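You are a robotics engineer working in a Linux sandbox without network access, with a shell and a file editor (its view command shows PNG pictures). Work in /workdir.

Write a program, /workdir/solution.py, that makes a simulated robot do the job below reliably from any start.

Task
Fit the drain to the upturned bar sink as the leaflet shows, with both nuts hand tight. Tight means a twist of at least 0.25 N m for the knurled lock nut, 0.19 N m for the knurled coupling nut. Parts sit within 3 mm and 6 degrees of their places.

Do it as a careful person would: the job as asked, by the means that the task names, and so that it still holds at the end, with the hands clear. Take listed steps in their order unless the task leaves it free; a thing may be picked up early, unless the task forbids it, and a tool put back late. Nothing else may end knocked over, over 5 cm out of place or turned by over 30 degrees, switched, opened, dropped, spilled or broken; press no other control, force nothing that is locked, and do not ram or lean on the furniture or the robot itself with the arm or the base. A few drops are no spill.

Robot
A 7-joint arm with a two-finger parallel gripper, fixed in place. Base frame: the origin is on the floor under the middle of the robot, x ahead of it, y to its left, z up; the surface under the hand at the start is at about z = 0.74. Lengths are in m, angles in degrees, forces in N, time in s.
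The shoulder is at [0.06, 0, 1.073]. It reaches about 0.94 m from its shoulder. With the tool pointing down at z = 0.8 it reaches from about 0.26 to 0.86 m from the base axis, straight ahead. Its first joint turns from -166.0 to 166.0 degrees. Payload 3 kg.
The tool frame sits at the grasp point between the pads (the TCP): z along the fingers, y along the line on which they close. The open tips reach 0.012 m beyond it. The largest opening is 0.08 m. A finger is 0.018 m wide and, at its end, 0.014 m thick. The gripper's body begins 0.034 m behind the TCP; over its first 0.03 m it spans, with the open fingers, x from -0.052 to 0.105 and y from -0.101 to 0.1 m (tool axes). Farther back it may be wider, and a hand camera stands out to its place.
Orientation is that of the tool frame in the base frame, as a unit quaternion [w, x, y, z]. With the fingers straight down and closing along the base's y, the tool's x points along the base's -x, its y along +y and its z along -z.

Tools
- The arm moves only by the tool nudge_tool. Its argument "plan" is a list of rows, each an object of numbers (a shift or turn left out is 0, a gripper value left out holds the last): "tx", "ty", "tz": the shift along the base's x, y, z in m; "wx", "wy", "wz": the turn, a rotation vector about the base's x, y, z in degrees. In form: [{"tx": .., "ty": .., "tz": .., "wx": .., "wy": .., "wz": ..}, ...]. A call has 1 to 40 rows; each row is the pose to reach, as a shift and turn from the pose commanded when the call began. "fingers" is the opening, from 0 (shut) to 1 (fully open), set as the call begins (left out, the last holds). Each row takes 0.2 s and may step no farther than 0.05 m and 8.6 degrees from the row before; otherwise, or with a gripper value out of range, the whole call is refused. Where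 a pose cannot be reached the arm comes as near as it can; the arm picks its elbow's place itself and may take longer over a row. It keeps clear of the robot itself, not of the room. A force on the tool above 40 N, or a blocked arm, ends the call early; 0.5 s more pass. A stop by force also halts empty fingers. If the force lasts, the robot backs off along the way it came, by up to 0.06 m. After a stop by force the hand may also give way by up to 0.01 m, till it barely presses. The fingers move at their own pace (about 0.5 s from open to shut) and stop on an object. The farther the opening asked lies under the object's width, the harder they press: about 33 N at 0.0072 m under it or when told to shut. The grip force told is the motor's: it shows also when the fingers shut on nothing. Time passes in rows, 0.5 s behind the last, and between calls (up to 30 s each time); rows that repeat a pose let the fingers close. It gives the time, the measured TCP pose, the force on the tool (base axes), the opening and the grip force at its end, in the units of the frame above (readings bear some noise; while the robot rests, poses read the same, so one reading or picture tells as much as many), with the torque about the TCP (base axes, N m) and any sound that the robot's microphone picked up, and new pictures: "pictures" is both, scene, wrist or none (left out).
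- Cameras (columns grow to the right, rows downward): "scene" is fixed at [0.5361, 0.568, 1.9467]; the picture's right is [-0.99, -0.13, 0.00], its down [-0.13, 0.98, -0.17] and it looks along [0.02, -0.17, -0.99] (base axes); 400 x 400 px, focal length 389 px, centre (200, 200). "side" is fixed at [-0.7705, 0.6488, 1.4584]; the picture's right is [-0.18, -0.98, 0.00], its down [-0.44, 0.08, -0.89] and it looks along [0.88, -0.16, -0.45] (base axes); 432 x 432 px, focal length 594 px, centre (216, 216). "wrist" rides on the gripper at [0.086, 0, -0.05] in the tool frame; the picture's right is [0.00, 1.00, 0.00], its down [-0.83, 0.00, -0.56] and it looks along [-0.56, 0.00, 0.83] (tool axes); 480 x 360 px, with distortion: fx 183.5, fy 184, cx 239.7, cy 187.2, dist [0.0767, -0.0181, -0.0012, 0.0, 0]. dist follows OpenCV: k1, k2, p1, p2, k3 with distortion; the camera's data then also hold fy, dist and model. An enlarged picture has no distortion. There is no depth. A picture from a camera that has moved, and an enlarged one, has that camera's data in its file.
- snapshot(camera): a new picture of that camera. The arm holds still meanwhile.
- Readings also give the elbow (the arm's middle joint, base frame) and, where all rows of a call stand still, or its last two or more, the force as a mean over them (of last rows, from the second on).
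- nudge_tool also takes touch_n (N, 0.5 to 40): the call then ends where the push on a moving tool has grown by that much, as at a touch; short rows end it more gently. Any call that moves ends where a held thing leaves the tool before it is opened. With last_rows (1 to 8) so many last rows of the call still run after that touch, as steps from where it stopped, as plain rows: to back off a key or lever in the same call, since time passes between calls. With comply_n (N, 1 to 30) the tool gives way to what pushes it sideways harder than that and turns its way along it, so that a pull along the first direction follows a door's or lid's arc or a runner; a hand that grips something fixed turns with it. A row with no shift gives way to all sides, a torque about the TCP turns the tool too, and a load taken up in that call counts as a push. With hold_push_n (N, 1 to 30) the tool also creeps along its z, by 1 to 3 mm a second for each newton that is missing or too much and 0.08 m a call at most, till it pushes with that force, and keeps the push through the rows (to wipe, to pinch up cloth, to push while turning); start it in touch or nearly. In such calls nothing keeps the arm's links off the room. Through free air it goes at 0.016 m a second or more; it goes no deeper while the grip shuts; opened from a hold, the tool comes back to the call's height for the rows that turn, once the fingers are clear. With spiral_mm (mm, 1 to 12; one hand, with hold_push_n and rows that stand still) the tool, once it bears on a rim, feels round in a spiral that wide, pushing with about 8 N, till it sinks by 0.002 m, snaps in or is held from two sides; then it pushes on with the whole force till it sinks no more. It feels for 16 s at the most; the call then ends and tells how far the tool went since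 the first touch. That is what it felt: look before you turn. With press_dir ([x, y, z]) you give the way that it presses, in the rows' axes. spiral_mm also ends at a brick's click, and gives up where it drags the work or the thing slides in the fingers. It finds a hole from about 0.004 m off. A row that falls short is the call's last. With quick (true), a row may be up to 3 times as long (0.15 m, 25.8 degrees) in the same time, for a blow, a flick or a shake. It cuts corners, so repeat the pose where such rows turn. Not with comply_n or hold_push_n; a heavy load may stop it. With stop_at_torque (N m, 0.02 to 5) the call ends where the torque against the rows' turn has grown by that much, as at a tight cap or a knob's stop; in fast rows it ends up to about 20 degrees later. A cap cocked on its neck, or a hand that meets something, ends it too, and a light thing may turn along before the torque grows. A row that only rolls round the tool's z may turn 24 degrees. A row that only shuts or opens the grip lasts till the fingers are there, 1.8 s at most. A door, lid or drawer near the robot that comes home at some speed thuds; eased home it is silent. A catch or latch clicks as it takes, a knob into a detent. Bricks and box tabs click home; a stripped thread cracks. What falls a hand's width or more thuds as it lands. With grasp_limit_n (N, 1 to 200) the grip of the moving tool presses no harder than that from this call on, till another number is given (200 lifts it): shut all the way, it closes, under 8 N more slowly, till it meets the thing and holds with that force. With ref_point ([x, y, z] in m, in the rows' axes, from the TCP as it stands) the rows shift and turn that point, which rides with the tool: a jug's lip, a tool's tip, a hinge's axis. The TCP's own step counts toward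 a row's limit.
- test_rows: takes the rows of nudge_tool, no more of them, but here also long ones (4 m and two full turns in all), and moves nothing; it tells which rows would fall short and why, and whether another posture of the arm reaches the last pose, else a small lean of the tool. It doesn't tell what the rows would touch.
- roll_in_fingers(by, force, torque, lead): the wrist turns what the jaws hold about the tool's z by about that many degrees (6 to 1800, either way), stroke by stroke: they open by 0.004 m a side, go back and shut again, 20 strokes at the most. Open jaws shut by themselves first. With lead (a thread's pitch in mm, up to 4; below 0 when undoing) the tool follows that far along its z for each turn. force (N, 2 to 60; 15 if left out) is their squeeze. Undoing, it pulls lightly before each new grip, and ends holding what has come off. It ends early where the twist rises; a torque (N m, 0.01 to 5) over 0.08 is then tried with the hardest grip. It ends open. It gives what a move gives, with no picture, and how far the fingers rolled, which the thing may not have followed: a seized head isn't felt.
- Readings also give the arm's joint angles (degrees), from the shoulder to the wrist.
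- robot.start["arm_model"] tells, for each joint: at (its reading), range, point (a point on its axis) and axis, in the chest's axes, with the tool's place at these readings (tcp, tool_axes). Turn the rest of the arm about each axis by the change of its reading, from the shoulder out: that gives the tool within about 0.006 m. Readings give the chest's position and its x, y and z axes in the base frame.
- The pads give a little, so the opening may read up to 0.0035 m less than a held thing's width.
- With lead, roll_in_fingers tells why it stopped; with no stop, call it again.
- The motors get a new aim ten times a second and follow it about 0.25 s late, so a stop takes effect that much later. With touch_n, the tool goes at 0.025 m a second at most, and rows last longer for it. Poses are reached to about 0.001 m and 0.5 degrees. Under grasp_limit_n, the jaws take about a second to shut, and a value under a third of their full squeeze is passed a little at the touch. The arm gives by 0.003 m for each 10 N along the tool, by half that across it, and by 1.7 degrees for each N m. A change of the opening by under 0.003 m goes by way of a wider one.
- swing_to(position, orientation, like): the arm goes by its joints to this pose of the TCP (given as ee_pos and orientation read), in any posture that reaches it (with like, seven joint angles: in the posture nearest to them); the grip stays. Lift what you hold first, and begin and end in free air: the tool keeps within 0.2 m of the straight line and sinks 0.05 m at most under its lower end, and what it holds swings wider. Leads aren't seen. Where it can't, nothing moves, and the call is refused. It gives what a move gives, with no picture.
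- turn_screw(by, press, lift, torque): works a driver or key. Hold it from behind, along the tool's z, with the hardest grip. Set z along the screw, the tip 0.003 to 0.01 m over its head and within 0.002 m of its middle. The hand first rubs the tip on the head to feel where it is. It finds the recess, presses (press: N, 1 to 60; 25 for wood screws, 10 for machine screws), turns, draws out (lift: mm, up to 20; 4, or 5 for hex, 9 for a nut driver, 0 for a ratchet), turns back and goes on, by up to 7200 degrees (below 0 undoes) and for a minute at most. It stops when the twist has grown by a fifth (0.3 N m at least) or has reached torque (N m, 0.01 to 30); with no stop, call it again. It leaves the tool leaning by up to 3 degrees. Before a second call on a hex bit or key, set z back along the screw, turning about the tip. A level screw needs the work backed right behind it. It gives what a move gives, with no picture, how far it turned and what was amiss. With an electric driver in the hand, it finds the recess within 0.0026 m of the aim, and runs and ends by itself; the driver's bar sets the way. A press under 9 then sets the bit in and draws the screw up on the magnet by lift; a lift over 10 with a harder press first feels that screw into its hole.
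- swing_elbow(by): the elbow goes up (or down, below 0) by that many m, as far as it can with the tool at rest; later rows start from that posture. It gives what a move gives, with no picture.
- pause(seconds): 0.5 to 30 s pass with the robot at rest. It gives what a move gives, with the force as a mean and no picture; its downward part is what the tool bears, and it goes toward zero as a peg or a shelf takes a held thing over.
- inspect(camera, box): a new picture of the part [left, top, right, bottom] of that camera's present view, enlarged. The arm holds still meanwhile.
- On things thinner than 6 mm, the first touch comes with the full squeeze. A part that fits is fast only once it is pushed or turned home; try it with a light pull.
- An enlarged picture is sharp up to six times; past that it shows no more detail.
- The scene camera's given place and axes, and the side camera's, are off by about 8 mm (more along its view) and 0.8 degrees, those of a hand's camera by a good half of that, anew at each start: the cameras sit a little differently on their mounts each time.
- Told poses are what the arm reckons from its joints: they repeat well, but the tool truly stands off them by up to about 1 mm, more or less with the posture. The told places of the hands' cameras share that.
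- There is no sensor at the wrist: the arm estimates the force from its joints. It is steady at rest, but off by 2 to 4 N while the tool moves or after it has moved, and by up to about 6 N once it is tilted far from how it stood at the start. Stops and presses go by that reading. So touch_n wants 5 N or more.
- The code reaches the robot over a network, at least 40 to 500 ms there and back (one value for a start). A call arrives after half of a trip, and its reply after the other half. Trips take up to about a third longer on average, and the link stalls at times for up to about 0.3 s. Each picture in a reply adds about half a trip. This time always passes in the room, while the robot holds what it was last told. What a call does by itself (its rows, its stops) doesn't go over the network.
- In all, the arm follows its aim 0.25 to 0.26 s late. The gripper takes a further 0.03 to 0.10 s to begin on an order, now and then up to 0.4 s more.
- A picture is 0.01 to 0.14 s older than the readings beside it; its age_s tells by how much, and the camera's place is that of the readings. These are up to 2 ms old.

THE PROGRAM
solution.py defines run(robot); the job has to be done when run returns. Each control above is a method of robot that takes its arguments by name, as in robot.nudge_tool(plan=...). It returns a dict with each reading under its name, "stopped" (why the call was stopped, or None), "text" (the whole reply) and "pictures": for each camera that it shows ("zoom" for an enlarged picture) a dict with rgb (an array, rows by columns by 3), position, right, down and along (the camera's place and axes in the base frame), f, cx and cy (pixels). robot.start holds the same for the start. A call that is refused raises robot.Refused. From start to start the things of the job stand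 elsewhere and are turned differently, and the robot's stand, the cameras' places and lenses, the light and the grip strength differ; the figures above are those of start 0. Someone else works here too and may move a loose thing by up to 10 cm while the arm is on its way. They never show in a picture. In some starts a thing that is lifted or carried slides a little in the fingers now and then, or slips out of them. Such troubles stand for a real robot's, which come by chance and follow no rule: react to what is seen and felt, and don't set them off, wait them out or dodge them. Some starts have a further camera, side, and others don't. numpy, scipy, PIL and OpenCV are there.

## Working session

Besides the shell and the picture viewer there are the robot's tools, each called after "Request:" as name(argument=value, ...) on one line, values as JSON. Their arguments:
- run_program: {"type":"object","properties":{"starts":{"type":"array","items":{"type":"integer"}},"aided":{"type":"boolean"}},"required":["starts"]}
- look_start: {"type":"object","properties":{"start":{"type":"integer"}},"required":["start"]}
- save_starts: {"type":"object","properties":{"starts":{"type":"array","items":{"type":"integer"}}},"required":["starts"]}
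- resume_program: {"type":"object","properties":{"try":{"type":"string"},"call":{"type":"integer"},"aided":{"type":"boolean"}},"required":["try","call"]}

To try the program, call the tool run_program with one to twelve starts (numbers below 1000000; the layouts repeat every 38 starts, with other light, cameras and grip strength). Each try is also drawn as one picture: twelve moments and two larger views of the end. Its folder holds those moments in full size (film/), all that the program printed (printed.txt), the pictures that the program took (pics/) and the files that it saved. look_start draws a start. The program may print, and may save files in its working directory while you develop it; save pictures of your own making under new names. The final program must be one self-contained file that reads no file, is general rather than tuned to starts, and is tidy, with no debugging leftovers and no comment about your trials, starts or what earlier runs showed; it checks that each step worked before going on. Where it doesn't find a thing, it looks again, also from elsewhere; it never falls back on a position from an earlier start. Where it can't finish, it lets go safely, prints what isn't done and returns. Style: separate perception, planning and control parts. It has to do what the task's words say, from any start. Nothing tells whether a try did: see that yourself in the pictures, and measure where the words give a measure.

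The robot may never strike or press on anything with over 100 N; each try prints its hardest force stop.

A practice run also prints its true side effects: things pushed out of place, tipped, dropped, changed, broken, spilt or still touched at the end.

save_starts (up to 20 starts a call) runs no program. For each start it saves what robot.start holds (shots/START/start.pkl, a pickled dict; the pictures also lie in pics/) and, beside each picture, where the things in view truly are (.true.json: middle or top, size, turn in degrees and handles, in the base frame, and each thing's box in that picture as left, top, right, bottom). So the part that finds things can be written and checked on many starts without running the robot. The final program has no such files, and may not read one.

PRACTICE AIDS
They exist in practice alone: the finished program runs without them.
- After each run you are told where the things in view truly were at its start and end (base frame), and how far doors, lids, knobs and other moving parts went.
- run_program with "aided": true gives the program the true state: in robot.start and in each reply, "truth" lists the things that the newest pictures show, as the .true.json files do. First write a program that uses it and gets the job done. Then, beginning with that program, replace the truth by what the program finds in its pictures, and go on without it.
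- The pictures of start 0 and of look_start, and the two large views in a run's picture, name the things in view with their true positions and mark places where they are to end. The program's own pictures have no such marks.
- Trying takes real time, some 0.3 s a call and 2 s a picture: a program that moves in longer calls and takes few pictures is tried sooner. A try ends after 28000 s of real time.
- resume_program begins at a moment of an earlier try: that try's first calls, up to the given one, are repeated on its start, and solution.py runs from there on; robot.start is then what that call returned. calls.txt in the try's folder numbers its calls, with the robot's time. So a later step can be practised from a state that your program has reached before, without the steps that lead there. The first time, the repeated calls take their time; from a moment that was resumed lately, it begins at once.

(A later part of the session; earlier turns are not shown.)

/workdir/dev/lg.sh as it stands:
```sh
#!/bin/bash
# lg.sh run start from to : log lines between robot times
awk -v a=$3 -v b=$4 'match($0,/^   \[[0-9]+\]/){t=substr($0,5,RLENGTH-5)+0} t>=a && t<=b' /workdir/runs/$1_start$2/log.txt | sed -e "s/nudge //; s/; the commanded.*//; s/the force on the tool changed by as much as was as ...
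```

```bash
cd /workdir && grep -n "check_sink\|>>>\|TWIST" runs/055_start157/log.txt | awk 'NR%2==1 || /TWIST|>>>/' | cut -c1-130 | tail -42; bash dev/lg.sh 055 157 440 497 200 | cut -c1-170 | grep -v "^  #" | tail -50
```

```text
55:  #15 check_sink 0.1s scale 3.0: bar sink fit 0.69 col 1.00 p[427.3 526.9 905.9] tilt 0.0
66:  #17 check_sink 0.2s scale 3.0: bar sink fit 0.66 col 1.00 p[427.2 526.9 905.9] tilt 0.0
69:>>> The rubber gasket is in its place.
94:  #26 check_sink 0.3s scale 3.1: bar sink fit 0.68 col 1.00 p[427.4 527.  906. ] tilt 0.0
105:  #28 check_sink 0.4s scale 3.2: bar sink fit 0.69 col 1.00 p[426.9 526.6 906.1] tilt 0.0
107:>>> The fibre friction ring is in its place.
130:  #34 check_sink 0.1s scale 3.0: bar sink fit 0.66 col 1.00 p[427.3 527.  905.8] tilt 0.0
136:  #37 check_sink 0.1s scale 3.0: bar sink fit 0.64 col 1.00 p[427.3 527.  906. ] tilt 0.0
147:  #39 check_sink 0.1s scale 3.0: bar sink fit 0.66 col 1.00 p[427.2 526.6 906.1] tilt 0.0
150:>>> The pressure ring is in its place.
173:  #46 check_sink 0.2s scale 3.0: bar sink fit 0.71 col 1.00 p[427.4 527.2 905.8] tilt 0.0
184:  #48 check_sink 0.3s scale 3.1: bar sink fit 0.66 col 1.00 p[427.2 526.4 906.1] tilt 0.0
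186:>>> The knurled lock nut is in its place.
247:  try_twist 25.0s TWIST 0.05 yaw []
271:  try_twist 22.4s TWIST 0.52 yaw []
289:  try_twist 21.9s TWIST 0.97 yaw []
294:  #60 check_sink 0.2s scale 3.2: bar sink fit 0.71 col 1.00 p[420.  537.1 906. ] tilt 0.0
296:>>> The knurled lock nut is tight: it took 0.74 N m.
330:  #72 check_sink 0.4s scale 3.0: bar sink fit 0.63 col 1.00 p[419.9 537.1 905.9] tilt 0.0
339:  #74 check_sink 0.5s scale 3.0: bar sink fit 0.46 col 1.00 p[420.4 537.4 905.4] tilt 0.0
342:>>> The flanged washer is in its place.
364:  #82 check_sink 0.8s scale 2.7: bar sink fit 0.66 col 1.00 p[420.6 537.7 905.8] tilt 0.0
375:  #84 check_sink 0.8s scale 2.5: bar sink fit 0.60 col 1.00 p[420.5 537.7 905.8] tilt 0.0
377:>>> The chrome tailpiece is in its place.
398:  #90 check_sink 0.1s scale 2.5: bar sink fit 0.62 col 1.00 p[420.6 537.5 905.7] tilt 0.0
410:  #93 check_sink 0.1s scale 2.5: bar sink fit 0.63 col 1.00 p[420.4 537.5 905.9] tilt 0.0
413:>>> The knurled coupling nut is in its place.
538:  try_twist 24.3s TWIST 0.00 yaw []
560:  try_twist 26.0s TWIST 0.55 yaw []
578:  try_twist 24.0s TWIST 0.56 yaw []
582:  #115 check_sink 0.1s scale 2.6: bar sink fit 0.69 col 1.00 p[418.2 536.2 905.7] tilt 0.0
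585:>>> The knurled coupling nut is tight: it took 0.55 N m.
   [440] n3  p[426.7 526.  887. ] F[-0.9  0.6 -0.2] Mz0.15 g68.4/0.1
   [443] n8 {fingers: 0.0, N: 15.0} p[426.7 525.9 887. ] F[-0.8 -0.5  0.1] Mz0.19 g56.2/14.3
   [447] n14  p[426.8 525.5 886.2] F[-1.8  0.5  0.8] Mz0.38 g56.4/16.0
   [448] n3 {fingers: 0.863} p[426.7 525.5 886.2] F[-2.   0.   0.4] Mz0.04 g69.4/0.1
   [452] n12  p[427.  525.4 886.3] F[-1.4  1.2 -0.9] Mz-0.01 g69.4/0.1
   [454] n8 {fingers: 0.0, N: 33.0} p[427.  525.2 886.5] F[-0.9 -0.4  1.4] Mz0.23 g54.9/24.5
   [455] n2  p[427.  525.2 886.4] F[-0.9  2.  -0.8] Mz0.76 g54.9/24.0
   [456] n2  p[426.8 525.3 886.4] F[-2.1  1.6  0. ] Mz0.64 g55.6/24.1
   [458] n2  p[426.8 525.2 886.4] F[-0.8  0.9 -0.2] Mz0.56 g56.2/23.7
   [459] n2  p[426.3 525.6 886.4] F[-3.5  0.7  1.3] Mz0.53 g56.4/24.2
   [460] n2  p[427.4 524.9 886.4] F[ 0.7 -0.1 -0.2] Mz0.41 g56.7/23.4
   [461] n2  p[426.2 525.9 886.3] F[-1.9  3.8 -0.9] Mz0.3 g56.4/24.1
   [462] n2  p[427.2 524.8 886.2] F[-1.7 -1.1 -0.7] Mz0.21 g55.9/23.5
   [463] n2  p[427.1 524.8 886.2] F[-0.5 -0.8 -1.6] Mz-0.05 g55.1/24.3
   [464] n2  p[426.5 525.8 886.3] F[-0.9 -1.2  0.5] Mz0.64 g54.9/24.1
   [466] n2  p[426.5 525.7 886.3] F[-2.1 -0.9 -1.1] Mz0.64 g55.6/24.3
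   [467] n3 {fingers: 0.863} p[426.9 525.5 886.3] F[-1.3  0.4 -1. ] Mz0.16 g69.7/0.1
   [468] n1  p[426.9 525.5 886.3] F[-1.1  0.5 -0.9] Mz0.17 g69.7/0.1
   [469] n1  p[426.9 525.5 886.3] F[-1.1  0.4 -0.8] Mz0.16 g69.7/0.0
  try_twist 22.4s TWIST 0.52 yaw []
   [472] n12  p[426.8 525.5 886.3] F[-1.7  1.4  0.8] Mz0.27 g69.7/0.1
   [474] n3  p[426.6 525.4 886.8] F[-1.   1.2  0.2] Mz0.16 g69.7/0.2
   [476] n8 {fingers: 0.0, N: 33.0} p[426.7 525.2 886.8] F[-4.  -2.9  0.4] Mz0.1 g55.4/24.0
   [478] n2  p[428.  524.7 886.6] F[-1.9 -4.3  0.3] Mz0.36 g54.9/22.2
   [479] n2  p[429.2 524.  886.4] F[ 1.8 -3.7  0.4] Mz1.03 g55.1/23.7
   [480] n2  p[429.3 523.6 886.4] F[ 1.3 -6.3  0.8] Mz0.98 g55.6/23.9
   [481] n2  p[429.3 523.1 886.8] F[ 1.1 -5.7  0.4] Mz0.85 g56.2/24.0
   [482] n2  p[429.8 522.7 886.9] F[ 2.5 -7.4  1.5] Mz0.57 g56.4/24.1
   [483] n2  p[429.1 523.2 886.8] F[ 1.1 -6.4  1.1] Mz0.39 g56.2/23.9
   [484] n2  p[429.1 522.7 886.8] F[ 0.6 -6.6  0.2] Mz0.42 g55.4/23.6
   [485] n2  p[429.  522.3 886.5] F[-0.6 -9.1 -0.3] Mz0.42 g54.6/22.4
   [486] n2  p[429.  522.5 886.4] F[ 0.9 -8.9  1.3] Mz0.5 g54.6/21.3
   [488] n2  p[429.  522.9 886.6] F[ 0.3 -6.1  0.1] Mz0.49 g54.6/20.9
   [490] n3 {fingers: 0.863} p[428.8 522.8 886.5] F[-1.6  0.8 -0.2] Mz-0.01 g69.2/0.1
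   [491] n1  p[428.8 522.8 886.5] F[-1.7  0.8 -0.2] Mz-0.02 g69.2/0.1
   [492] n1  p[428.8 522.8 886.5] F[-1.5  0.9 -0.3] Mz-0.01 g69.2/0.1
  try_twist 21.9s TWIST 0.97 yaw []
   [494] n7  p[427.5 526.2 951.3] F[-1.4 -0.1 -0.6] Mz0.16 g69.2/0.0
   [495] n3  p[427.3 526.3 941.1] F[-1.3  1.4  0.1] Mz0.21 g69.2/0.0
   [496] n3 {fingers: 1.0} p[427.3 526.3 941.1] F[-1.1  1.4  0.1] Mz0.17 g80.1/0.1
>>> The knurled lock nut is tight: it took 0.74 N m.
```

View /workdir/runs/055_start157/film.png

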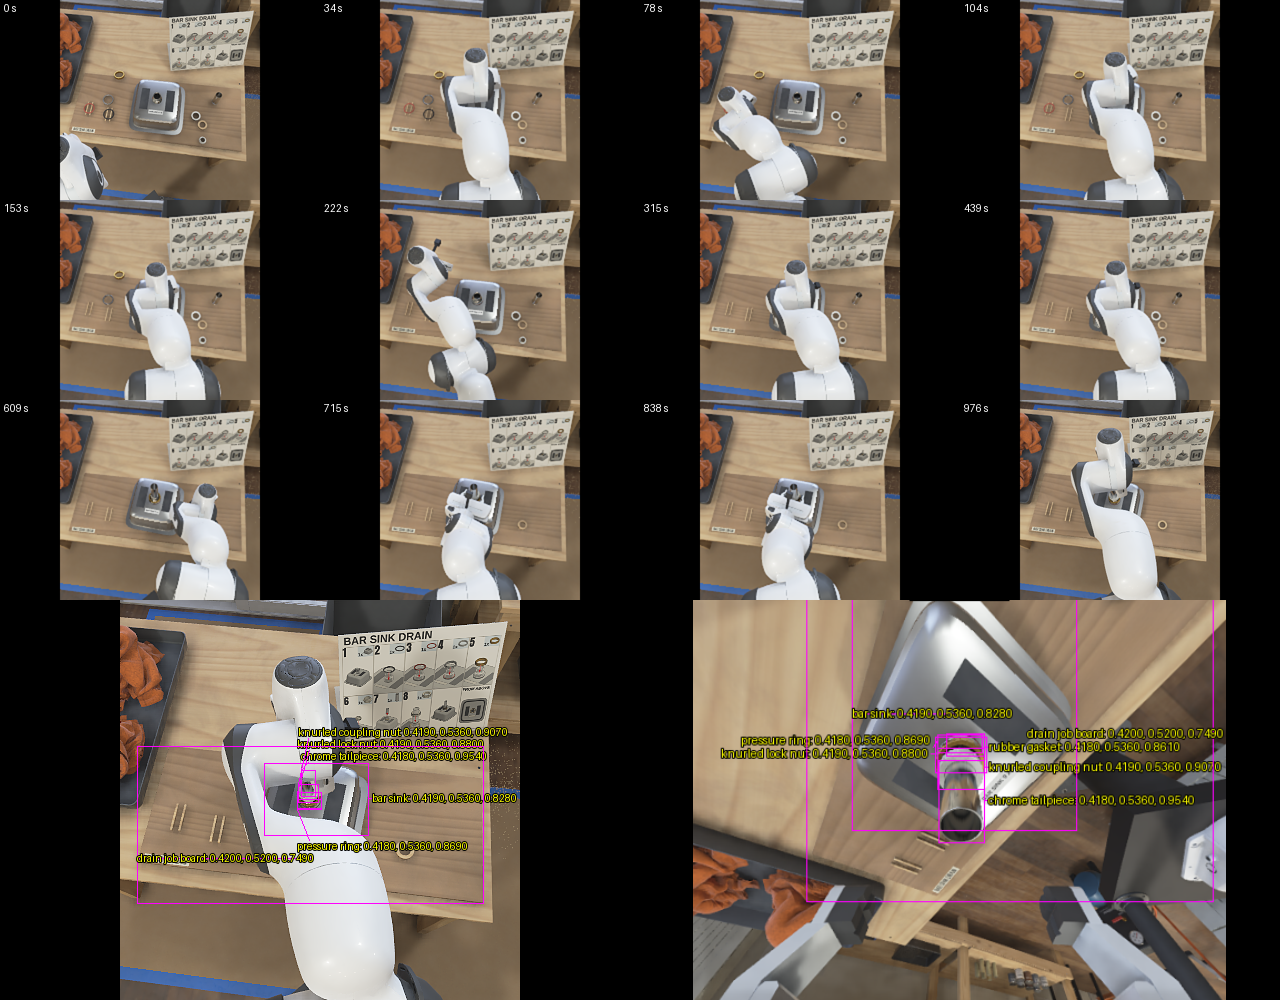

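```bash
cd /workdir && wc -l src/*.py && cat dev/build.sh && cat src/d_control.py
```

```text
  367 src/a_shapes.py
  402 src/b_percept.py
  492 src/c_plan.py
  140 src/d_control.py
  621 src/e_job.py
 2022 total
#!/bin/bash
# build.sh [extra files]: solution.py = src/*.py + extras
cd /workdir; cat src/*.py "$@" > solution.py; python3 -c "compile(open('solution.py').read(),'s','exec')"
# ======================================================================================
# Control
# ======================================================================================

class Arm:
    """Moves the hand and keeps the last readings."""
    ROW_TIME = 0.2
    MOST_ROWS = 36

    def __init__(self, robot):
        self.robot = robot
        self.kinematics = Kinematics(robot.start)
        self.read(robot.start)
        self.aim = self.pose

    def read(self, reply):
        w, x, y, z = reply["orientation"]
        self.pose = Pose(np.array(reply["ee_pos"], float), Rotation.from_quat([x, y, z, w]).as_matrix())
        self.joints = np.array(reply["joint angles"], float)
        self.gap, self.twist = reply["finger_gap"], reply["moment"][2]
        self.stopped, self.text = reply["stopped"], reply.get("text", "")

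    def call(self, tool, **arguments):
        try:
            self.read(getattr(self.robot, tool)(**arguments))
        except self.robot.Refused as refusal:
            raise Failure(f"the robot refused: {refusal}") from None
        if "left the tool" in self.text:
            self.aim = self.pose
            raise Slip("it slipped out of the fingers")

    def nudge(self, poses, **options):
        """Runs one row to each pose. Returns whether the last was reached."""
        names = ("tx", "ty", "tz", "wx", "wy", "wz")
        rows = [np.r_[pose.p - self.aim.p, rotvec_of(pose.R @ self.aim.R.T)] for pose in poses]
        self.call("nudge_tool", plan=[dict(zip(names, map(float, row))) for row in rows], **options)
        reached = not self.stopped and "out of reach" not in self.text
        self.aim = poses[-1] if reached else self.pose
        return reached

    def follow(self, waypoints, speed=0.2, spin=40.0, rest=0, **options):
        """Goes through the poses in straight lines. Returns whether nothing stopped it."""
        path, last = [], self.aim
        for goal in waypoints:
            shift, rotvec = goal.p - last.p, rotvec_of(goal.R @ last.R.T)
            duration = max(np.linalg.norm(shift) / speed, np.linalg.norm(rotvec) / spin, 1e-6)
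            count = int(np.ceil(duration / self.ROW_TIME))
            path += [Pose(last.p + shift * k / count, turn(rotvec * k / count) @ last.R) for k in range(1, count + 1)]
            last = goal
        while path:
            rows = []
            while path and len(rows) < self.MOST_ROWS and np.linalg.norm(rotvec_of(path[0].R @ self.aim.R.T)) < 150:
                rows.append(path.pop(0))
            if not self.nudge(rows + rows[-1:] * (0 if path else rest), **options):
                return False
        return True

    def shift(self, by, speed=0.05, rest=0, **options):
        return self.follow([self.aim.shifted(by)], speed, rest=rest, **options)

    def resync(self, share=1.0):
        """In free air: takes the measured pose for the commanded one."""
        self.aim = Pose(self.aim.p + share * (self.pose.p - self.aim.p),
                        turn(share * rotvec_of(self.pose.R @ self.aim.R.T)) @ self.aim.R)

    def make_up_miss(self):
        """In free air: goes the rest of the way, where a stop has left the commanded pose in doubt."""
        goal = self.aim
        if np.linalg.norm(goal.p - self.pose.p) > 1.6 * MM or np.linalg.norm(rotvec_of(goal.R @ self.pose.R.T)) > 1.2:
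            self.hold_still(2)
            self.resync()
            self.follow([goal], 0.05, rest=2)

    def settle(self, pose, within=0.3 * MM):
        """Goes exactly to a pose close by. The arm ignores tiny steps, so each try comes in from above."""
        for _ in range(3):
            self.follow([pose.shifted(2 * MM * UP), pose], 0.05, rest=1)
            miss = apart(self.pose.p, pose.p)
            self.resync(0.6)
            if miss < within:
                break

    def raise_elbow(self):
        """In free air: brings back an elbow that has wandered sideways."""
        if abs(self.joints[2]) > 22:
            self.call("swing_elbow", by=0.2)
            self.resync()

    def hold_still(self, rows=3, **options):
        return self.nudge([self.aim] * rows, **options)

    def mean_twist(self, count):
        """The torque about the upright, as the mean of that many readings at rest."""
        readings = []
        for _ in range(count):
            self.hold_still(1)
            readings.append(self.twist)
        return float(np.mean(readings))

    def open(self, gap=FULL_GAP):
        self.hold_still(3, fingers=float(np.clip(gap / FULL_GAP, 0, 1)))

    def grip(self, force, gap=0.0):
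        self.hold_still(8, fingers=float(gap / FULL_GAP), grasp_limit_n=float(force))


class Eye:
    """The cameras."""

    def __init__(self, robot, arm):
        self.robot, self.arm = robot, arm
        self.lens = View(self.picture("wrist"))
        self.told_on_tool = arm.pose.inverse() @ self.lens.told
        self.mount, self.cast = upright(np.zeros(3)), 0.0

    def picture(self, camera):
        return self.robot.snapshot(camera=camera)["pictures"][camera]

    def hand_screens(self, hand):
        return [(block, hand) for block in finger_blocks(self.arm.gap) + [PALM]]

    def preview(self, hand, screens=()):
        """The hand camera as it would stand with the hand at that pose."""
        return self.lens.seen_from(hand @ self.told_on_tool @ self.mount, self.hand_screens(hand) + list(screens))

    def overviews(self):
        """Whole pictures of the fixed camera and of the hand's."""
        return View(self.picture("scene")), View(self.picture("wrist"), self.mount, self.hand_screens(self.arm.pose))

    def close_up(self, points, screens=()):
        """An enlarged picture of the hand camera round the points."""
        xy = self.preview(self.arm.pose).project(np.array(points)).clip(0, self.lens.size)
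        middle, half = (xy.max(axis=0) + xy.min(axis=0)) / 2, (xy.max(axis=0) - xy.min(axis=0)) / 2
        half = self.lens.size / 2 * np.clip((half / (self.lens.size / 2)).max(), 1 / 6, 1)
        middle = np.clip(middle, half, self.lens.size - half)
        box = [int(v) for v in np.r_[middle - half, middle + half]]
        picture = self.robot.inspect(camera="wrist", box=box)["pictures"]["zoom"]
        return View(picture, self.mount, self.hand_screens(self.arm.pose) + list(screens), self.cast)
```

```bash
cd /workdir && cat src/e_job.py
```

```text
# ======================================================================================
# The job
# ======================================================================================

@dataclass
class Record:
    """A picture of a square of the bench, with the poses that the hand and the sink then had."""
    HALF = 0.25
    square: np.ndarray
    view: View
    hand: Pose
    sink: Pose


class Fitter:
    """Takes the steps of the leaflet, and checks each before the next."""
    TRIES = 16

    def __init__(self, robot):
        self.arm = Arm(robot)
        self.eye = Eye(robot, self.arm)
        self.scene = self.planner = None
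        self.part = self.held = self.taken_at = None
        self.astray, self.winding = False, 0.0
        self.blocked, self.records = [], []

    # ---- getting about ----

    def go(self, goal):
        """Takes the hand to the goal. Down among the parts it goes slowly, and stops at a touch."""
        points = hand_points(self.arm.gap)
        if self.held is not None:
            points = np.vstack([points, self.held.to_world(self.part.frame())])
        route = self.planner.route(self.arm.aim, goal, points)
        free = len(route)
        while free and route[free - 1].to_world(points)[:, 2].min() < self.scene.over_parts - 0.01:
            free -= 1
        if not (self.arm.follow(route[:free], 0.2 if self.held is None else 0.16, rest=2)
                and self.arm.follow(route[free:], 0.025, rest=2, touch_n=10)):
            self.blocked.append(goal)
            raise Failure("the arm was stopped on its way")
        self.arm.make_up_miss()

    def load(self):
        """The held part with its pose, as a list of what may stand in the camera's way."""
        return [] if self.held is None else [(self.part, self.arm.pose @ self.held)]

    def look_from(self, hand):
        self.go(hand)
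        self.arm.raise_elbow()
        if self.arm.gap < FULL_GAP - 2 * MM:
            self.arm.open()

    def look_at(self, part, poses, reach, fit=examine):
        frame = np.vstack([pose.to_world(part.frame(4 * MM + max(reach))) for pose in poses])
        return fit(self.eye.close_up(frame, self.scene.screens(part)), part, poses, reach)

    # ---- the sink ----

    def glimpse_sink(self):
        """The best sighting of the sink in whole pictures from where the hand is."""
        places = lattice((0.9, 0.9, 0), 0.12) + SINK.USUAL_Z * UP
        places = places[np.abs(np.hypot(places[:, 0], places[:, 1]) - 0.6) < 0.32]
        return max((spot_sink(view, places[view.shows(places, 10)], 0.12) for view in self.eye.overviews()),
                   key=score_of)

    def find_sink(self):
        """Looks for the sink from high up, from one place after another. Returns its pose."""
        planner = self.planner or Planner(self.arm.kinematics, None)
        first = planner.bearing(self.arm.pose.p)
        for swing in (None, 0, -35, 35, -70, 70):
            if swing is not None:
                self.fly(planner, planner.from_polar([0.45, np.clip(first + swing, -120, 120), 1.15, 0, 0, 0]))
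            glimpse = self.glimpse_sink()
            if glimpse.score < 0.35:
                continue
            guess = glimpse.pose.shifted((SINK.USUAL_Z - glimpse.pose.p[2]) * UP)
            self.fly(planner, planner.within_reach(Pose(guess.p + 0.2 * UP, hand_axes(planner.bearing(guess.p)))))
            seen = spot_sink(self.eye.close_up(guess.to_world(SINK.frame(0.12))), [guess.p, glimpse.pose.p], 0.08)
            if seen.score > 0.4:
                return seen.pose
        raise Failure("the sink is not to be seen")

    def fly(self, planner, goal):
        """Goes to a pose that lies above everything on the table."""
        start = planner.within_reach(self.arm.aim.shifted(max(0.0, 1.08 - self.arm.aim.p[2]) * UP))
        if not self.arm.follow([start] + planner.between(start, goal), rest=2):
            raise Failure("the arm was stopped on its way")
        self.arm.raise_elbow()

    def measure_sink(self):
        """Finds the sink and learns from it how the hand camera sits on its mount and how it shows grey."""
        for _ in range(3):
            guess = self.find_sink()
            self.scene = Scene(guess)
            self.planner = Planner(self.arm.kinematics, self.scene)
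            views = []
            for spin, lean, ahead, up in ((0, 0, 0.04, 0.1), (0, 28, -0.03, 0.08), (80, 0, 0, 0.05),
                                          (80, -20, 0.06, 0.08), (-70, 0, 0, 0.05), (0, 0, 0, 0.05)):
                yaw = self.planner.bearing(guess.p) + spin
                self.go(self.planner.within_reach(Pose(guess.p + up * UP + ahead * heading(yaw), hand_axes(yaw, lean))))
                views.append(self.eye.close_up(guess.to_world(SINK.frame(0.065))))
            mount, sink, misfit = calibrate(views, guess)
            if misfit < 0.8 and sum(fit_score(view, SINK, sink) < 0.3 for view in views) < 2:
                self.eye.mount, self.eye.cast = mount, colour_cast(views)
                self.scene = self.planner.scene = Scene(sink)
                return
        raise Failure("the sink could not be measured")

    def check_sink(self):
        """Measures the sink anew from close by. If it has gone, finds it again and returns False."""
        sink = self.scene.sink
        view = self.eye.close_up(sink.to_world(SINK.frame(0.06)), self.scene.screens()[1:] + self.load())
        seen = max(examine_sink(view, sink, (0, -2, 2), 5 * MM), examine_sink(view, sink, range(-12, 13), 10 * MM),
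                   key=score_of)
        self.scene.sink = seen.pose if seen.score > 0.25 else self.find_sink()
        return seen.score > 0.25

    # ---- finding parts ----

    def look_over(self, middle, half, height, unlike=None):
        """Takes the hand camera that high over a square of the bench, if asked at right angles to a view.

        Returns points on the square, and points on and over it.
        """
        middle, screens = flat(middle) + self.scene.ground(middle) * UP, self.scene.screens()
        square = middle + lattice((half, half, 0), half / 2) @ self.scene.bench.R.T
        space = np.vstack([square, middle + 0.8 * (square - middle) + min(half, TAILPIECE.height) * UP])

        def merit(hand):
            view = self.eye.preview(hand, screens)
            swing = azimuth(view.camera.p - middle) - azimuth(unlike.camera.p - middle) if unlike else 90
            return view.shows(space).mean() * min(1.0, 1.3 * abs(np.sin(np.radians(swing))))

        self.look_from(self.planner.lookout(self.arm.aim, middle, height, merit))
        return square, space

    def confirm(self, guess, reach):
        """Takes a close look at a part that seems to be there."""
        part, pose = guess.shape, guess.pose
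        poses = [pose]
        if part is not TAILPIECE and not has_toppled(part, pose):
            poses += leaning(Pose(pose.p, turn_onto(top_side(part, pose), UP) @ pose.R), [15])
        return self.look_at(part, poses, reach, examine_both_ways if self.astray and part is self.part else examine)

    def scan(self, middle, half, height):
        """Looks over a square of the bench and notes the parts that stand in it."""
        scene, screens = self.scene, self.scene.screens(TAILPIECE)
        square, space = self.look_over(middle, half, height)
        near, wide = self.eye.close_up(square, screens), self.eye.close_up(space, screens)
        known = [seen for part, seen in scene.loose.items() if wide.holds(part, seen.pose)]
        guesses = [Sighting(seen.shape, seen.pose, 1.0) for seen in known]
        floor = scene.floor(middle, half)
        for part in [part for part in PARTS if part not in scene.fitted] + [HOLDER]:
            view = wide if part is TAILPIECE else near
            guesses += spot_part(view, part, floor[view.shows(floor, -20)], Scene.TILE, scene.ground)
        found = []
        for guess in sorted(guesses, key=score_of, reverse=True):
            if guess.score > LEAST_SCORE and not any(clash(guess, seen) and seen.score > SURE_SCORE for seen in found):
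                found.append(self.confirm(guess, (6 * MM, 6 * MM, 4 * MM)))
        for seen in known:
            del scene.loose[seen.shape]
        for seen in sorted(found, key=score_of):
            if seen.score > FAIR_SCORE and seen.score > min(SURE_SCORE, scene.loose.get(seen.shape, seen).score - 0.01):
                scene.note(seen)

    def survey(self, part):
        """Looks the bench over on both sides of the sink, and then before and behind it, till the part shows."""
        sides = sorted(self.scene.bench.to_world([(-0.3, 0, 0), (0.3, 0, 0)]), key=lambda p: apart(p, self.arm.pose.p))
        for middle in sides + list(self.scene.bench.to_world([(0, -0.17, 0), (0, 0.17, 0)])):
            with contextlib.suppress(NoWay):
                self.scan(middle, 0.2, 0.3)
            if part in self.scene.loose and self.scene.loose[part].score > SURE_SCORE:
                return

    def take_stock(self):
        """Looks for the parts that have not been seen yet, so that nothing is set down on them."""
        sought = self.scene.loose[self.part]
        for part in PARTS:
            if part not in self.scene.fitted and part not in self.scene.loose:
                self.survey(part)
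        self.scene.note(sought)

    def record(self):
        """Keeps pictures of the whole bench, to tell later where something has fallen."""
        for middle in self.scene.bench.to_world([(0.3, -0.03, 0), (0, 0, 0), (-0.3, -0.03, 0)]):
            with contextlib.suppress(NoWay):
                height = 0.3 + (self.scene.board_z - self.scene.ground(middle)) / 2
                square, _ = self.look_over(middle, Record.HALF, height)
                square[:, 2] = self.scene.board_z
                self.records.append(Record(square, self.eye.close_up(square), self.arm.aim, self.scene.sink))

    def new_places(self):
        """Yields the places that now show most of what the kept pictures do not, apart from the spud."""
        top = TAILPIECE.height if TAILPIECE in self.scene.fitted else 0.01
        screens = [(block, self.scene.sink) for block in (SINK.BOWL, Block([-0.03, -0.03, -0.047], [0.03, 0.03, top]))]
        peaks, places = [], []
        for record in self.records:
            self.look_from(record.hand)
            points, was = self.scene.chart(record.square.mean(axis=0), Record.HALF, record.sink)
            peaks += novelties(record.view, self.eye.close_up(record.square, screens), was, points)
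        for _, point in sorted(peaks, key=lambda peak: -peak[0]):
            if self.scene.within(point, Scene.TABLE) and all(apart(point, place) > 0.03 for place in places):
                places.append(point)
        yield from places[:8]

    def study_at(self, part, place, reach):
        """Looks at a place from two sides for a part that may lie in any way."""
        views = []
        for _ in range(2):
            _, space = self.look_over(place, 0.06 + part.height / 4, 0.16, *views)
            views.append(self.eye.close_up(space, self.scene.screens(part)))
        return study(views, part, place, reach)

    def find_fallen(self, part):
        """Looks for the part where it was last, and then where the bench has changed."""
        last = self.scene.loose.pop(part, None)
        best, reach = Sighting(part, None, LEAST_SCORE), max(0.036, 0.6 * part.height)
        for place in itertools.chain([last.pose.p] if last else [], self.new_places()):
            with contextlib.suppress(NoWay):
                seen = self.study_at(part, flat(place) + self.scene.ground(place) * UP, (reach, reach, 0))
                best = max(best, seen, key=score_of)
            if best.score > FAIR_SCORE:
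                break
        if best.pose:
            self.scan(best.pose.p, 0.13, 0.19)
            self.scene.note(best)

    def find_standing(self, part):
        """Looks for the part among those that are laid out, and then from closer by."""
        for _ in range(2):
            if part not in self.scene.loose:
                self.survey(part)
            if part not in self.scene.loose:
                return
            place = self.scene.loose[part].pose.p
            self.scan(place, 0.13, 0.19)
            if part in self.scene.loose and apart(self.scene.loose[part].pose.p, place) < 0.06:
                return

    def locate(self, part):
        """Makes sure where the part lies and what lies round it."""
        for find in (self.find_standing, self.find_fallen)[::-1 if self.astray else 1]:
            find(part)
            if part in self.scene.loose:
                return
            self.astray = True

    # ---- taking parts ----

    def approach(self, part):
        """Brings the open fingers over the part and measures it from there. Returns the grasp."""
        seen = self.scene.loose[part]
        grasp = self.planner.grasp(self.arm.aim, part, seen.pose, self.blocked)
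        for _ in range(4):
            self.go(grasp.hover)
            seen = self.confirm(seen, (9 * MM, 9 * MM, 6 * MM))
            if seen.score < 0.33:
                del self.scene.loose[part]
                raise Failure("it is not where it seemed to be")
            self.scene.note(seen)
            grasp = self.planner.grasp(self.arm.aim, part, seen.pose, self.blocked)
            if (np.linalg.norm(grasp.hover.p - self.arm.aim.p) < 5 * MM
                    and np.linalg.norm(rotvec_of(grasp.hover.R @ self.arm.aim.R.T)) < 8):
                break
        self.go(grasp.hover)
        return grasp

    def pick(self, part):
        grasp = self.approach(part)
        self.arm.open(grasp.opening)
        self.arm.follow([grasp.pose], 0.007 if part in THIN_RINGS else 0.025, rest=1, touch_n=6)
        may_fall_short = 7 * MM if grasp.across else 2.5 * MM - min(0.0, HANDLING[part].toe)
        if self.arm.pose.p[2] - grasp.pose.p[2] > may_fall_short:
            self.blocked.append(grasp.pose)
            raise Failure("the fingers met something on the way down")
        self.arm.grip(HANDLING[part].force)
        if not 0.6 * grasp.width < self.arm.gap < grasp.width + 4 * MM:
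            self.arm.open(grasp.opening)
            self.blocked.append(grasp.pose)
            raise Failure("the fingers did not close on it")
        self.held, self.taken_at = self.arm.pose.inverse() @ self.scene.loose.pop(part).pose, self.arm.pose
        if grasp.across:
            self.held = self.held.turned(turn_onto(self.held.axis, self.held.axis * [1, 0, 1]), np.zeros(3))
        if not self.arm.follow([grasp.hover], 0.025, touch_n=15):
            raise Failure("it does not come up")

    def shove(self, part):
        """Slides a part that lies out of reach, or too near other things, along the ground with one finger."""
        for _ in range(2):
            over, down, *slide = self.planner.shoving(part, self.scene.loose[part].pose, self.blocked)
            self.look_from(over)
            seen = self.confirm(self.scene.loose[part], (9 * MM, 9 * MM, 4 * MM))
< truncated lines 294-296 >
...f.blocked.append(over)
        self.arm.follow([down], 0.025, touch_n=6)
        self.arm.follow([step.shifted((self.arm.aim.p[2] - down.p[2]) * UP) for step in slide], 0.025, touch_n=10)
        self.scene.loose[part].pose.p += flat(self.arm.pose.p - down.p)
        self.arm.shift(0.04 * UP, touch_n=20)

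    def check_hold(self):
        """Measures how the part sits in the fingers."""
        hand, part = self.arm.pose, self.part
        if self.arm.gap < 0.5 * HANDLING[part].width:
            raise Slip("it is no longer in the fingers")
        pose = hand @ self.held
        near, far = (range(-8, 9, 4), [], 4 * MM), (range(-42, 43, 7), [12], 12 * MM)
        for swings, cocks, reach in (near, far, near):
            poses = [pose.turned(turn(a * hand.R[:, 1]), pose.p) for a in swings] + leaning(pose, cocks)[1:]
            seen = self.look_at(part, poses, [reach] * 3, examine_held)
            pose = seen.pose
            if seen.fit > 0.56 and not cocks:
                break
        if seen.fit < 0.25:
            raise Failure("it cannot be made out in the fingers")
        self.held = hand.inverse() @ pose

    def set_down(self, hand):
        """Lowers the held part till it stands, with the hand at about that pose, and lets go."""
        self.go(hand.shifted(0.05 * UP))
        self.arm.shift(-0.052 * UP, 0.015, touch_n=7)
        self.release()

    def release(self):
        self.arm.open(self.arm.gap + 0.012)
        self.note_parting()

    def note_parting(self):
        """Notes where the held part has left the hand."""
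        self.scene.note(Sighting(self.part, self.arm.pose @ self.held, 0.0))
        self.held = None

    def set_up(self, part):
        """Turns a part that had toppled toward upright, as far as this hold allows."""
        self.check_hold()
        self.set_down(self.planner.setting_up(self.arm.aim, part, self.held, self.arm.gap))
        self.arm.shift(0.04 * UP, touch_n=20)

    def put_back(self):
        """Sets the held part back where it was taken, or else on what is under it."""
        try:
            self.set_down(self.taken_at)
        except Slip:
            raise
        except Failure:
            self.arm.shift((self.scene.board_z - self.arm.aim.p[2]) * UP, 0.025, touch_n=7)

    def let_go(self, trouble):
        """After trouble: puts down a part that is still held, and lifts the hand clear."""
        self.astray |= self.held is not None
        if self.held is not None and not isinstance(trouble, Slip):
            with contextlib.suppress(Slip):
                self.put_back()
        if self.held is not None:
            self.note_parting()
        self.arm.open(self.arm.gap + 6 * MM)
        if self.scene and self.planner.clearance([self.arm.pose], hand_points(self.arm.gap)) < 0.06:
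            self.arm.shift(0.04 * UP, rest=2, touch_n=20)
        self.arm.resync()

    # ---- setting parts on the spud ----

    def aim_point(self, part, foot):
        """Where the part's middle has to be, with its foot that high, to pass what it goes over."""
        point = self.scene.on_axis(part, foot).p
        if part is COUPLING_NUT:
            point[:2] = (self.scene.sink @ self.scene.fitted[TAILPIECE]).to_world(TAILPIECE.height / 2 * UP)[:2]
        return point

    def align(self, part):
        """Brings the held part upright over the spud, by sight of both."""
        foot = HANDLING[part].entry + (0.045 if part is COUPLING_NUT else 0.011)
        for _ in range(5):
            axes = self.planner.placing(self.arm.aim, part, self.held, self.arm.gap)
            self.go(self.planner.presenting(part, self.held, axes, self.aim_point(part, foot)))
            self.check_hold()
            if not self.check_sink():
                continue
            if part is COUPLING_NUT:
                self.check_tailpiece()
            goal = self.planner.presenting(part, self.held, self.arm.pose.R, self.aim_point(part, foot))
            if apart(goal.p, self.arm.pose.p) < 2 * MM and np.linalg.norm(rotvec_of(goal.R @ self.arm.pose.R.T)) < 3:
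                return goal
        raise Failure("it could not be lined up with the spud")

    def check_tailpiece(self):
        pose = self.scene.sink @ self.scene.fitted[TAILPIECE]
        view = self.eye.close_up(pose.to_world(TAILPIECE.frame(6 * MM)), self.scene.screens(TAILPIECE) + self.load())
        seen = examine(view, TAILPIECE, [pose], [2 * MM] * 3)
        if seen.fit < 0.25:
            raise Failure("the tailpiece is not to be seen on the spud")
        self.scene.note_fitted(TAILPIECE, seen.pose)

    def lower(self, part, over):
        """Lowers the part from the pose over the spud. Returns whether it went on."""
        handling = HANDLING[part]
        start = over.shifted((handling.entry + 6 * MM - self.scene.foot(part, over @ self.held)) * UP)
        lowest = self.planner.lowest_foot(part, self.held, over.R, self.arm.gap)
        if lowest > handling.entry + 5 * MM:
            start = over
        self.arm.settle(start, 0.2 * MM)
        self.arm.shift((lowest - self.scene.foot(part, self.arm.aim @ self.held)) * UP, 0.012, rest=1, touch_n=6)
        foot = self.scene.foot(part, self.arm.pose @ self.held)
        if foot < max(lowest, handling.seat) + 3 * MM or (part in WIDE_RINGS and foot < -0.015):
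            return True
        self.arm.shift(0.015 * UP)
        return False

    def place(self, part):
        for attempt in range(6):
            offset = 0.6 * MM * heading(90 * attempt) * (attempt > 1)
            if self.lower(part, self.align(part).shifted(offset)):
                break
        else:
            raise Failure("it does not go on")
        self.release()
        self.arm.shift(0.015 * UP, 0.03)

    def look_at_seat(self, part, seat):
        """Looks at the part on the spud, where its foot is to be at the seat."""
        top = max(HANDLING[part].entry, seat + part.height, 0.0)
        axes = hand_axes(self.planner.bearing(self.scene.sink.p) + np.clip(self.planner.spin(self.arm.aim), -60, 120))
        for _ in range(2):
            self.look_from(Pose(self.scene.sink.p + (top + 0.035) * UP, axes))
            if self.check_sink():
                break
        seen = self.look_at(part, [self.scene.on_axis(part, seat)], (1.5 * MM, 1.5 * MM, 2.5 * MM))
        if seen.score < 0.65 or not self.sits(seen, seat):
            tips = [3, 6] if part is TAILPIECE else [7, 14, 22]
            other = self.look_at(part, leaning(self.scene.on_axis(part, seat + 0.014), tips), (4 * MM, 4 * MM, 0.016))
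            seen = max(seen, other, key=score_of)
        return seen

    def sits(self, seen, seat, slack=1.0):
        part, pose = seen.shape, seen.pose
        return (seen.score > 0.47 / slack and abs(self.scene.foot(part, pose) - seat) < 2.2 * MM * slack
                and apart(pose.p, self.scene.sink.p) < 2.5 * MM * slack and tilt(part, pose) < 4.5 * slack)

    def press_down(self, part, pose):
        way = self.planner.pressing(part, pose, 0.07)
        self.go(way[0])
        self.arm.open(0.07)
        self.arm.settle(way[0])
        self.arm.follow(way[1:], 0.012, rest=1, touch_n=10)

    def level(self, part, pose):
        """Frees a thin ring from the spud's mouth. The fingers stop short of squashing it."""
        over, hand, level = self.planner.levelling(self.arm.aim, part, pose)
        self.look_from(over)
        if self.arm.follow([hand], 0.025, touch_n=6):
            self.arm.grip(HANDLING[part].force, 0.049)
            self.arm.follow([level], 0.012, spin=15, rest=1, touch_n=10)
            self.arm.open(0.07)
        self.arm.shift(0.03 * UP, touch_n=20)

    def seat(self, part):
        """Returns whether the part sits in its place. A thin ring that hangs on the spud is helped down."""
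        seat, entry = HANDLING[part].seat, HANDLING[part].entry
        self.scene.loose.pop(part, None)
        for _ in range(5):
            seen = self.look_at_seat(part, seat)
            if seen.score < SURE_SCORE and not self.sits(seen, seat):
                with contextlib.suppress(NoWay):
                    seen = self.study_at(part, self.scene.sink.p + (seat + entry) / 2 * UP,
                                         (0.021, 0.021, (entry - seat) / 2))
            if self.sits(seen, seat):
                self.scene.note_fitted(part, seen.pose)
                return True
            if seen.score < LEAST_SCORE or part not in THIN_RINGS or not self.scene.is_at_spud(seen.pose):
                break
            (self.press_down if self.scene.is_under_mouth(part, seen.pose) else self.level)(part, seen.pose)
        self.astray = True
        if seen.score > LEAST_SCORE:
            self.scene.note(seen)
        return False

    def is_at_spud(self, part):
        return part in self.scene.loose and self.scene.is_at_spud(self.scene.loose[part].pose)

    def bring(self, part):
        """One attempt at getting the part to its place. Returns whether it sits there."""
        if not self.is_at_spud(part):
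            self.locate(part)
        if self.is_at_spud(part) or part not in self.scene.loose:
            if self.seat(part):
                return True
            if part not in self.scene.loose:
                raise Failure("it is not to be seen")
            if part in THIN_RINGS and self.is_at_spud(part):
                raise Failure("it still hangs on the spud")
        if has_toppled(part, self.scene.loose[part].pose):
            self.take_stock()
        try:
            self.pick(part)
        except NoWay:
            self.shove(part)
            return False
        if has_toppled(part, self.arm.pose @ self.held):
            self.set_up(part)
            return False
        self.place(part)
        return self.seat(part)

    def fit(self, part):
        self.part, self.taken_at, self.blocked, self.astray = part, None, [], False
        for _ in range(self.TRIES):
            try:
                if self.bring(part):
                    return
            except Failure as trouble:
                print(f"The {part.name}: {trouble}.")
                self.let_go(trouble)
        raise Failure(f"the {part.name} could not be fitted")

    # ---- tightening ----

    def grip_nut(self, force):
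        self.arm.grip(force)
        if abs(self.arm.gap - HANDLING[self.part].width) > 6 * MM:
            self.arm.open(HANDLING[self.part].width + 0.012)
            raise Failure("the fingers did not close on the nut")

    def try_twist(self, hand_at):
        """Turns the nut with the hardest grip, which slips round on the knurl of a tight one. Returns the twist.

        The arm's reading has a bias, so the twist is what the highest readings lie above the one with open fingers.
        """
        self.grip_nut(33)
        readings = []
        for angle in np.linspace(0, TRIAL_STROKE, 11)[1:]:
            self.arm.follow([hand_at(angle)], rest=1)
            readings.append(self.arm.twist)
        self.arm.open(HANDLING[self.part].width + 0.012)
        return np.mean(sorted(readings)[-3:]) - self.arm.mean_twist(2)

    def turn_home(self, part):
        """Works the nut like a ratchet, with a light grip till it is down. Returns the twist, once taken twice."""
        nut = (self.scene.sink @ self.scene.fitted[part]).p
        first, last = self.planner.stroke(part, nut)
        opening, turned, twists = HANDLING[part].width + 0.012, 35, []

        def hand_at(angle, back=0.0):
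            return self.planner.on_nut(part, nut + PITCH * first / 360 * UP, first + angle, back)

        def swing_back():
            self.arm.follow([hand_at(angle) for angle in np.linspace(turned, 0, 10)], rest=2)

        def angle_to_go():
            return 360 * (self.scene.foot(part, upright(nut)) - TIGHT_SEAT[part]) / PITCH

        self.go(hand_at(turned, 0.065))
        self.arm.open(opening)
        if not self.arm.follow([hand_at(turned)], 0.025, touch_n=10):
            raise Failure("the fingers met something beside the nut")
        for _ in range(32):
            swing_back()
            seen = self.look_at(part, [upright(nut)], (5 * MM, 5 * MM, 2.5 * MM))
            if seen.fit < 0.25:
                raise Failure("the nut is not to be seen between the fingers")
            nut = nut + (seen.pose.p - nut) * (1.0 if apart(seen.pose.p, nut) > 2 * MM else 0.6 * UP)
            self.arm.settle(hand_at(0), 0.6 * MM)
            if not twists:
                self.grip_nut(15)
                turned = min(max(angle_to_go(), 70), last - first)
                self.arm.follow([hand_at(angle) for angle in np.linspace(0, turned, int(turned / 5) + 1)[1:]], spin=30)
                self.arm.open(opening)
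                nut = nut - PITCH * turned / 360 * UP
                self.winding -= turned
                if self.winding > 0 and angle_to_go() > 80:
                    continue
                swing_back()
            twist, turned = self.try_twist(hand_at), TRIAL_STROKE
            twists = twists + [twist] if twist > 1.4 * TIGHT_TWIST[part] else []
            if len(twists) == 2:
                self.arm.follow([hand_at(turned, 0.065)], 0.05)
                return np.mean(twists)
        raise Failure("it does not get tight")

    def tighten(self, part):
        """Returns the twist that the nut has taken, once it is also seen to be all the way down."""
        self.winding = 360 * (HANDLING[part].seat - TIGHT_SEAT[part]) / PITCH
        for _ in range(3):
            twist = None
            try:
                twist = self.turn_home(part)
            except Failure as trouble:
                print(f"The {part.name}: {trouble}.")
                self.let_go(trouble)
            seen = self.look_at_seat(part, TIGHT_SEAT[part])
            if seen.score > FAIR_SCORE:
                self.scene.note_fitted(part, seen.pose)
            if twist and self.sits(seen, TIGHT_SEAT[part], slack=1.4):
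                return twist
        raise Failure(f"the {part.name} could not be tightened")

    def work(self, to_do):
        """Takes the steps in their order, and strikes each off the list when it is done."""
        self.measure_sink()
        self.record()
        while to_do:
            step, part = to_do[0]
            if step == "fit":
                self.fit(part)
                print(f"The {part.name} is in its place.")
            else:
                print(f"The {part.name} is tight: it took {self.tighten(part):.2f} N m.")
            del to_do[0]
        self.arm.shift(0.03 * UP)


def run(robot):
    to_do = [(step, part) for part in PARTS for step in ("fit", "tighten") if step == "fit" or part in TIGHT_TWIST]
    fitter = Fitter(robot)
    try:
        fitter.work(to_do)
    except Failure as trouble:
        print(f"Stopped: {trouble}.")
        print("Not done:", ", ".join(f"{step} the {part.name}" for step, part in to_do))
        with contextlib.suppress(Failure):
            fitter.let_go(trouble)
```

```bash
cd /workdir && cat dev/t28.py && ls -d tries/* 2>/dev/null | tail -15; ls; grep -n "TRIAL_STROKE\|TIGHT_TWIST" src/*.py
```

```text
import re,glob,sys,numpy as np
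num=lambda s:np.array([float(x) for x in s.split()])
for d in sorted(sum([glob.glob(f'runs/{r}_start*') for r in sys.argv[1:]],[])):
    L=open(d+'/log.txt').read().split('\n'); out=[]; sink=None; N=[l for l in L]
    for i,l in enumerate(L):
        m=re.search(r'bar sink fit.*p\[([^\]]*)\]',l)
        if m: sink=num(m.group(1))
        if "'grasp_limit_n': 15.0" in l and any('turn_home' in x for x in L[i-5:i]):
            mz=[float(re.search(r'Mz(\S+)',x).group(1)) for x in L[i:i+3] if 'Mz' in x]
            if len(mz)==3: out.append(f"{(mz[1]-mz[2])*100:.0f}")
        m=re.search(r'TWIST (\S+)',l)
        if m: out.append('T'+m.group(1)[1:])
        m=re.search(r'look_at_seat.*(lock|coupling) nut fit (\S+) col (\S+) p\[([^\]]*)\] tilt (\S+)',l)
        if m and out and out[-1][0]=='T': out.append(f"[{num(m.group(4))[2]-sink[2]+(27.1 if m.group(1)=='lock' else 0):.1f}]")
        if 'is tight' in l: out.append('|')
    print(d[-3:],' '.join(out))
dev
pics
runs
shots
solution.py
src
src_ctx2
start0
src/a_shapes.py:304:TIGHT_TWIST = {LOCK_NUT: 0.25, COUPLING_NUT: 0.19}
src/a_shapes.py:306:TRIAL_STROKE = 40
src/e_job.py:531:        for angle in np.linspace(0, TRIAL_STROKE, 11)[1:]:
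src/e_job.py:573:            twist, turned = self.try_twist(hand_at), TRIAL_STROKE
src/e_job.py:574:            twists = twists + [twist] if twist > 1.4 * TIGHT_TWIST[part] else []
src/e_job.py:613:    to_do = [(step, part) for part in PARTS for step in ("fit", "tighten") if step == "fit" or part in TIGHT_TWIST]
```

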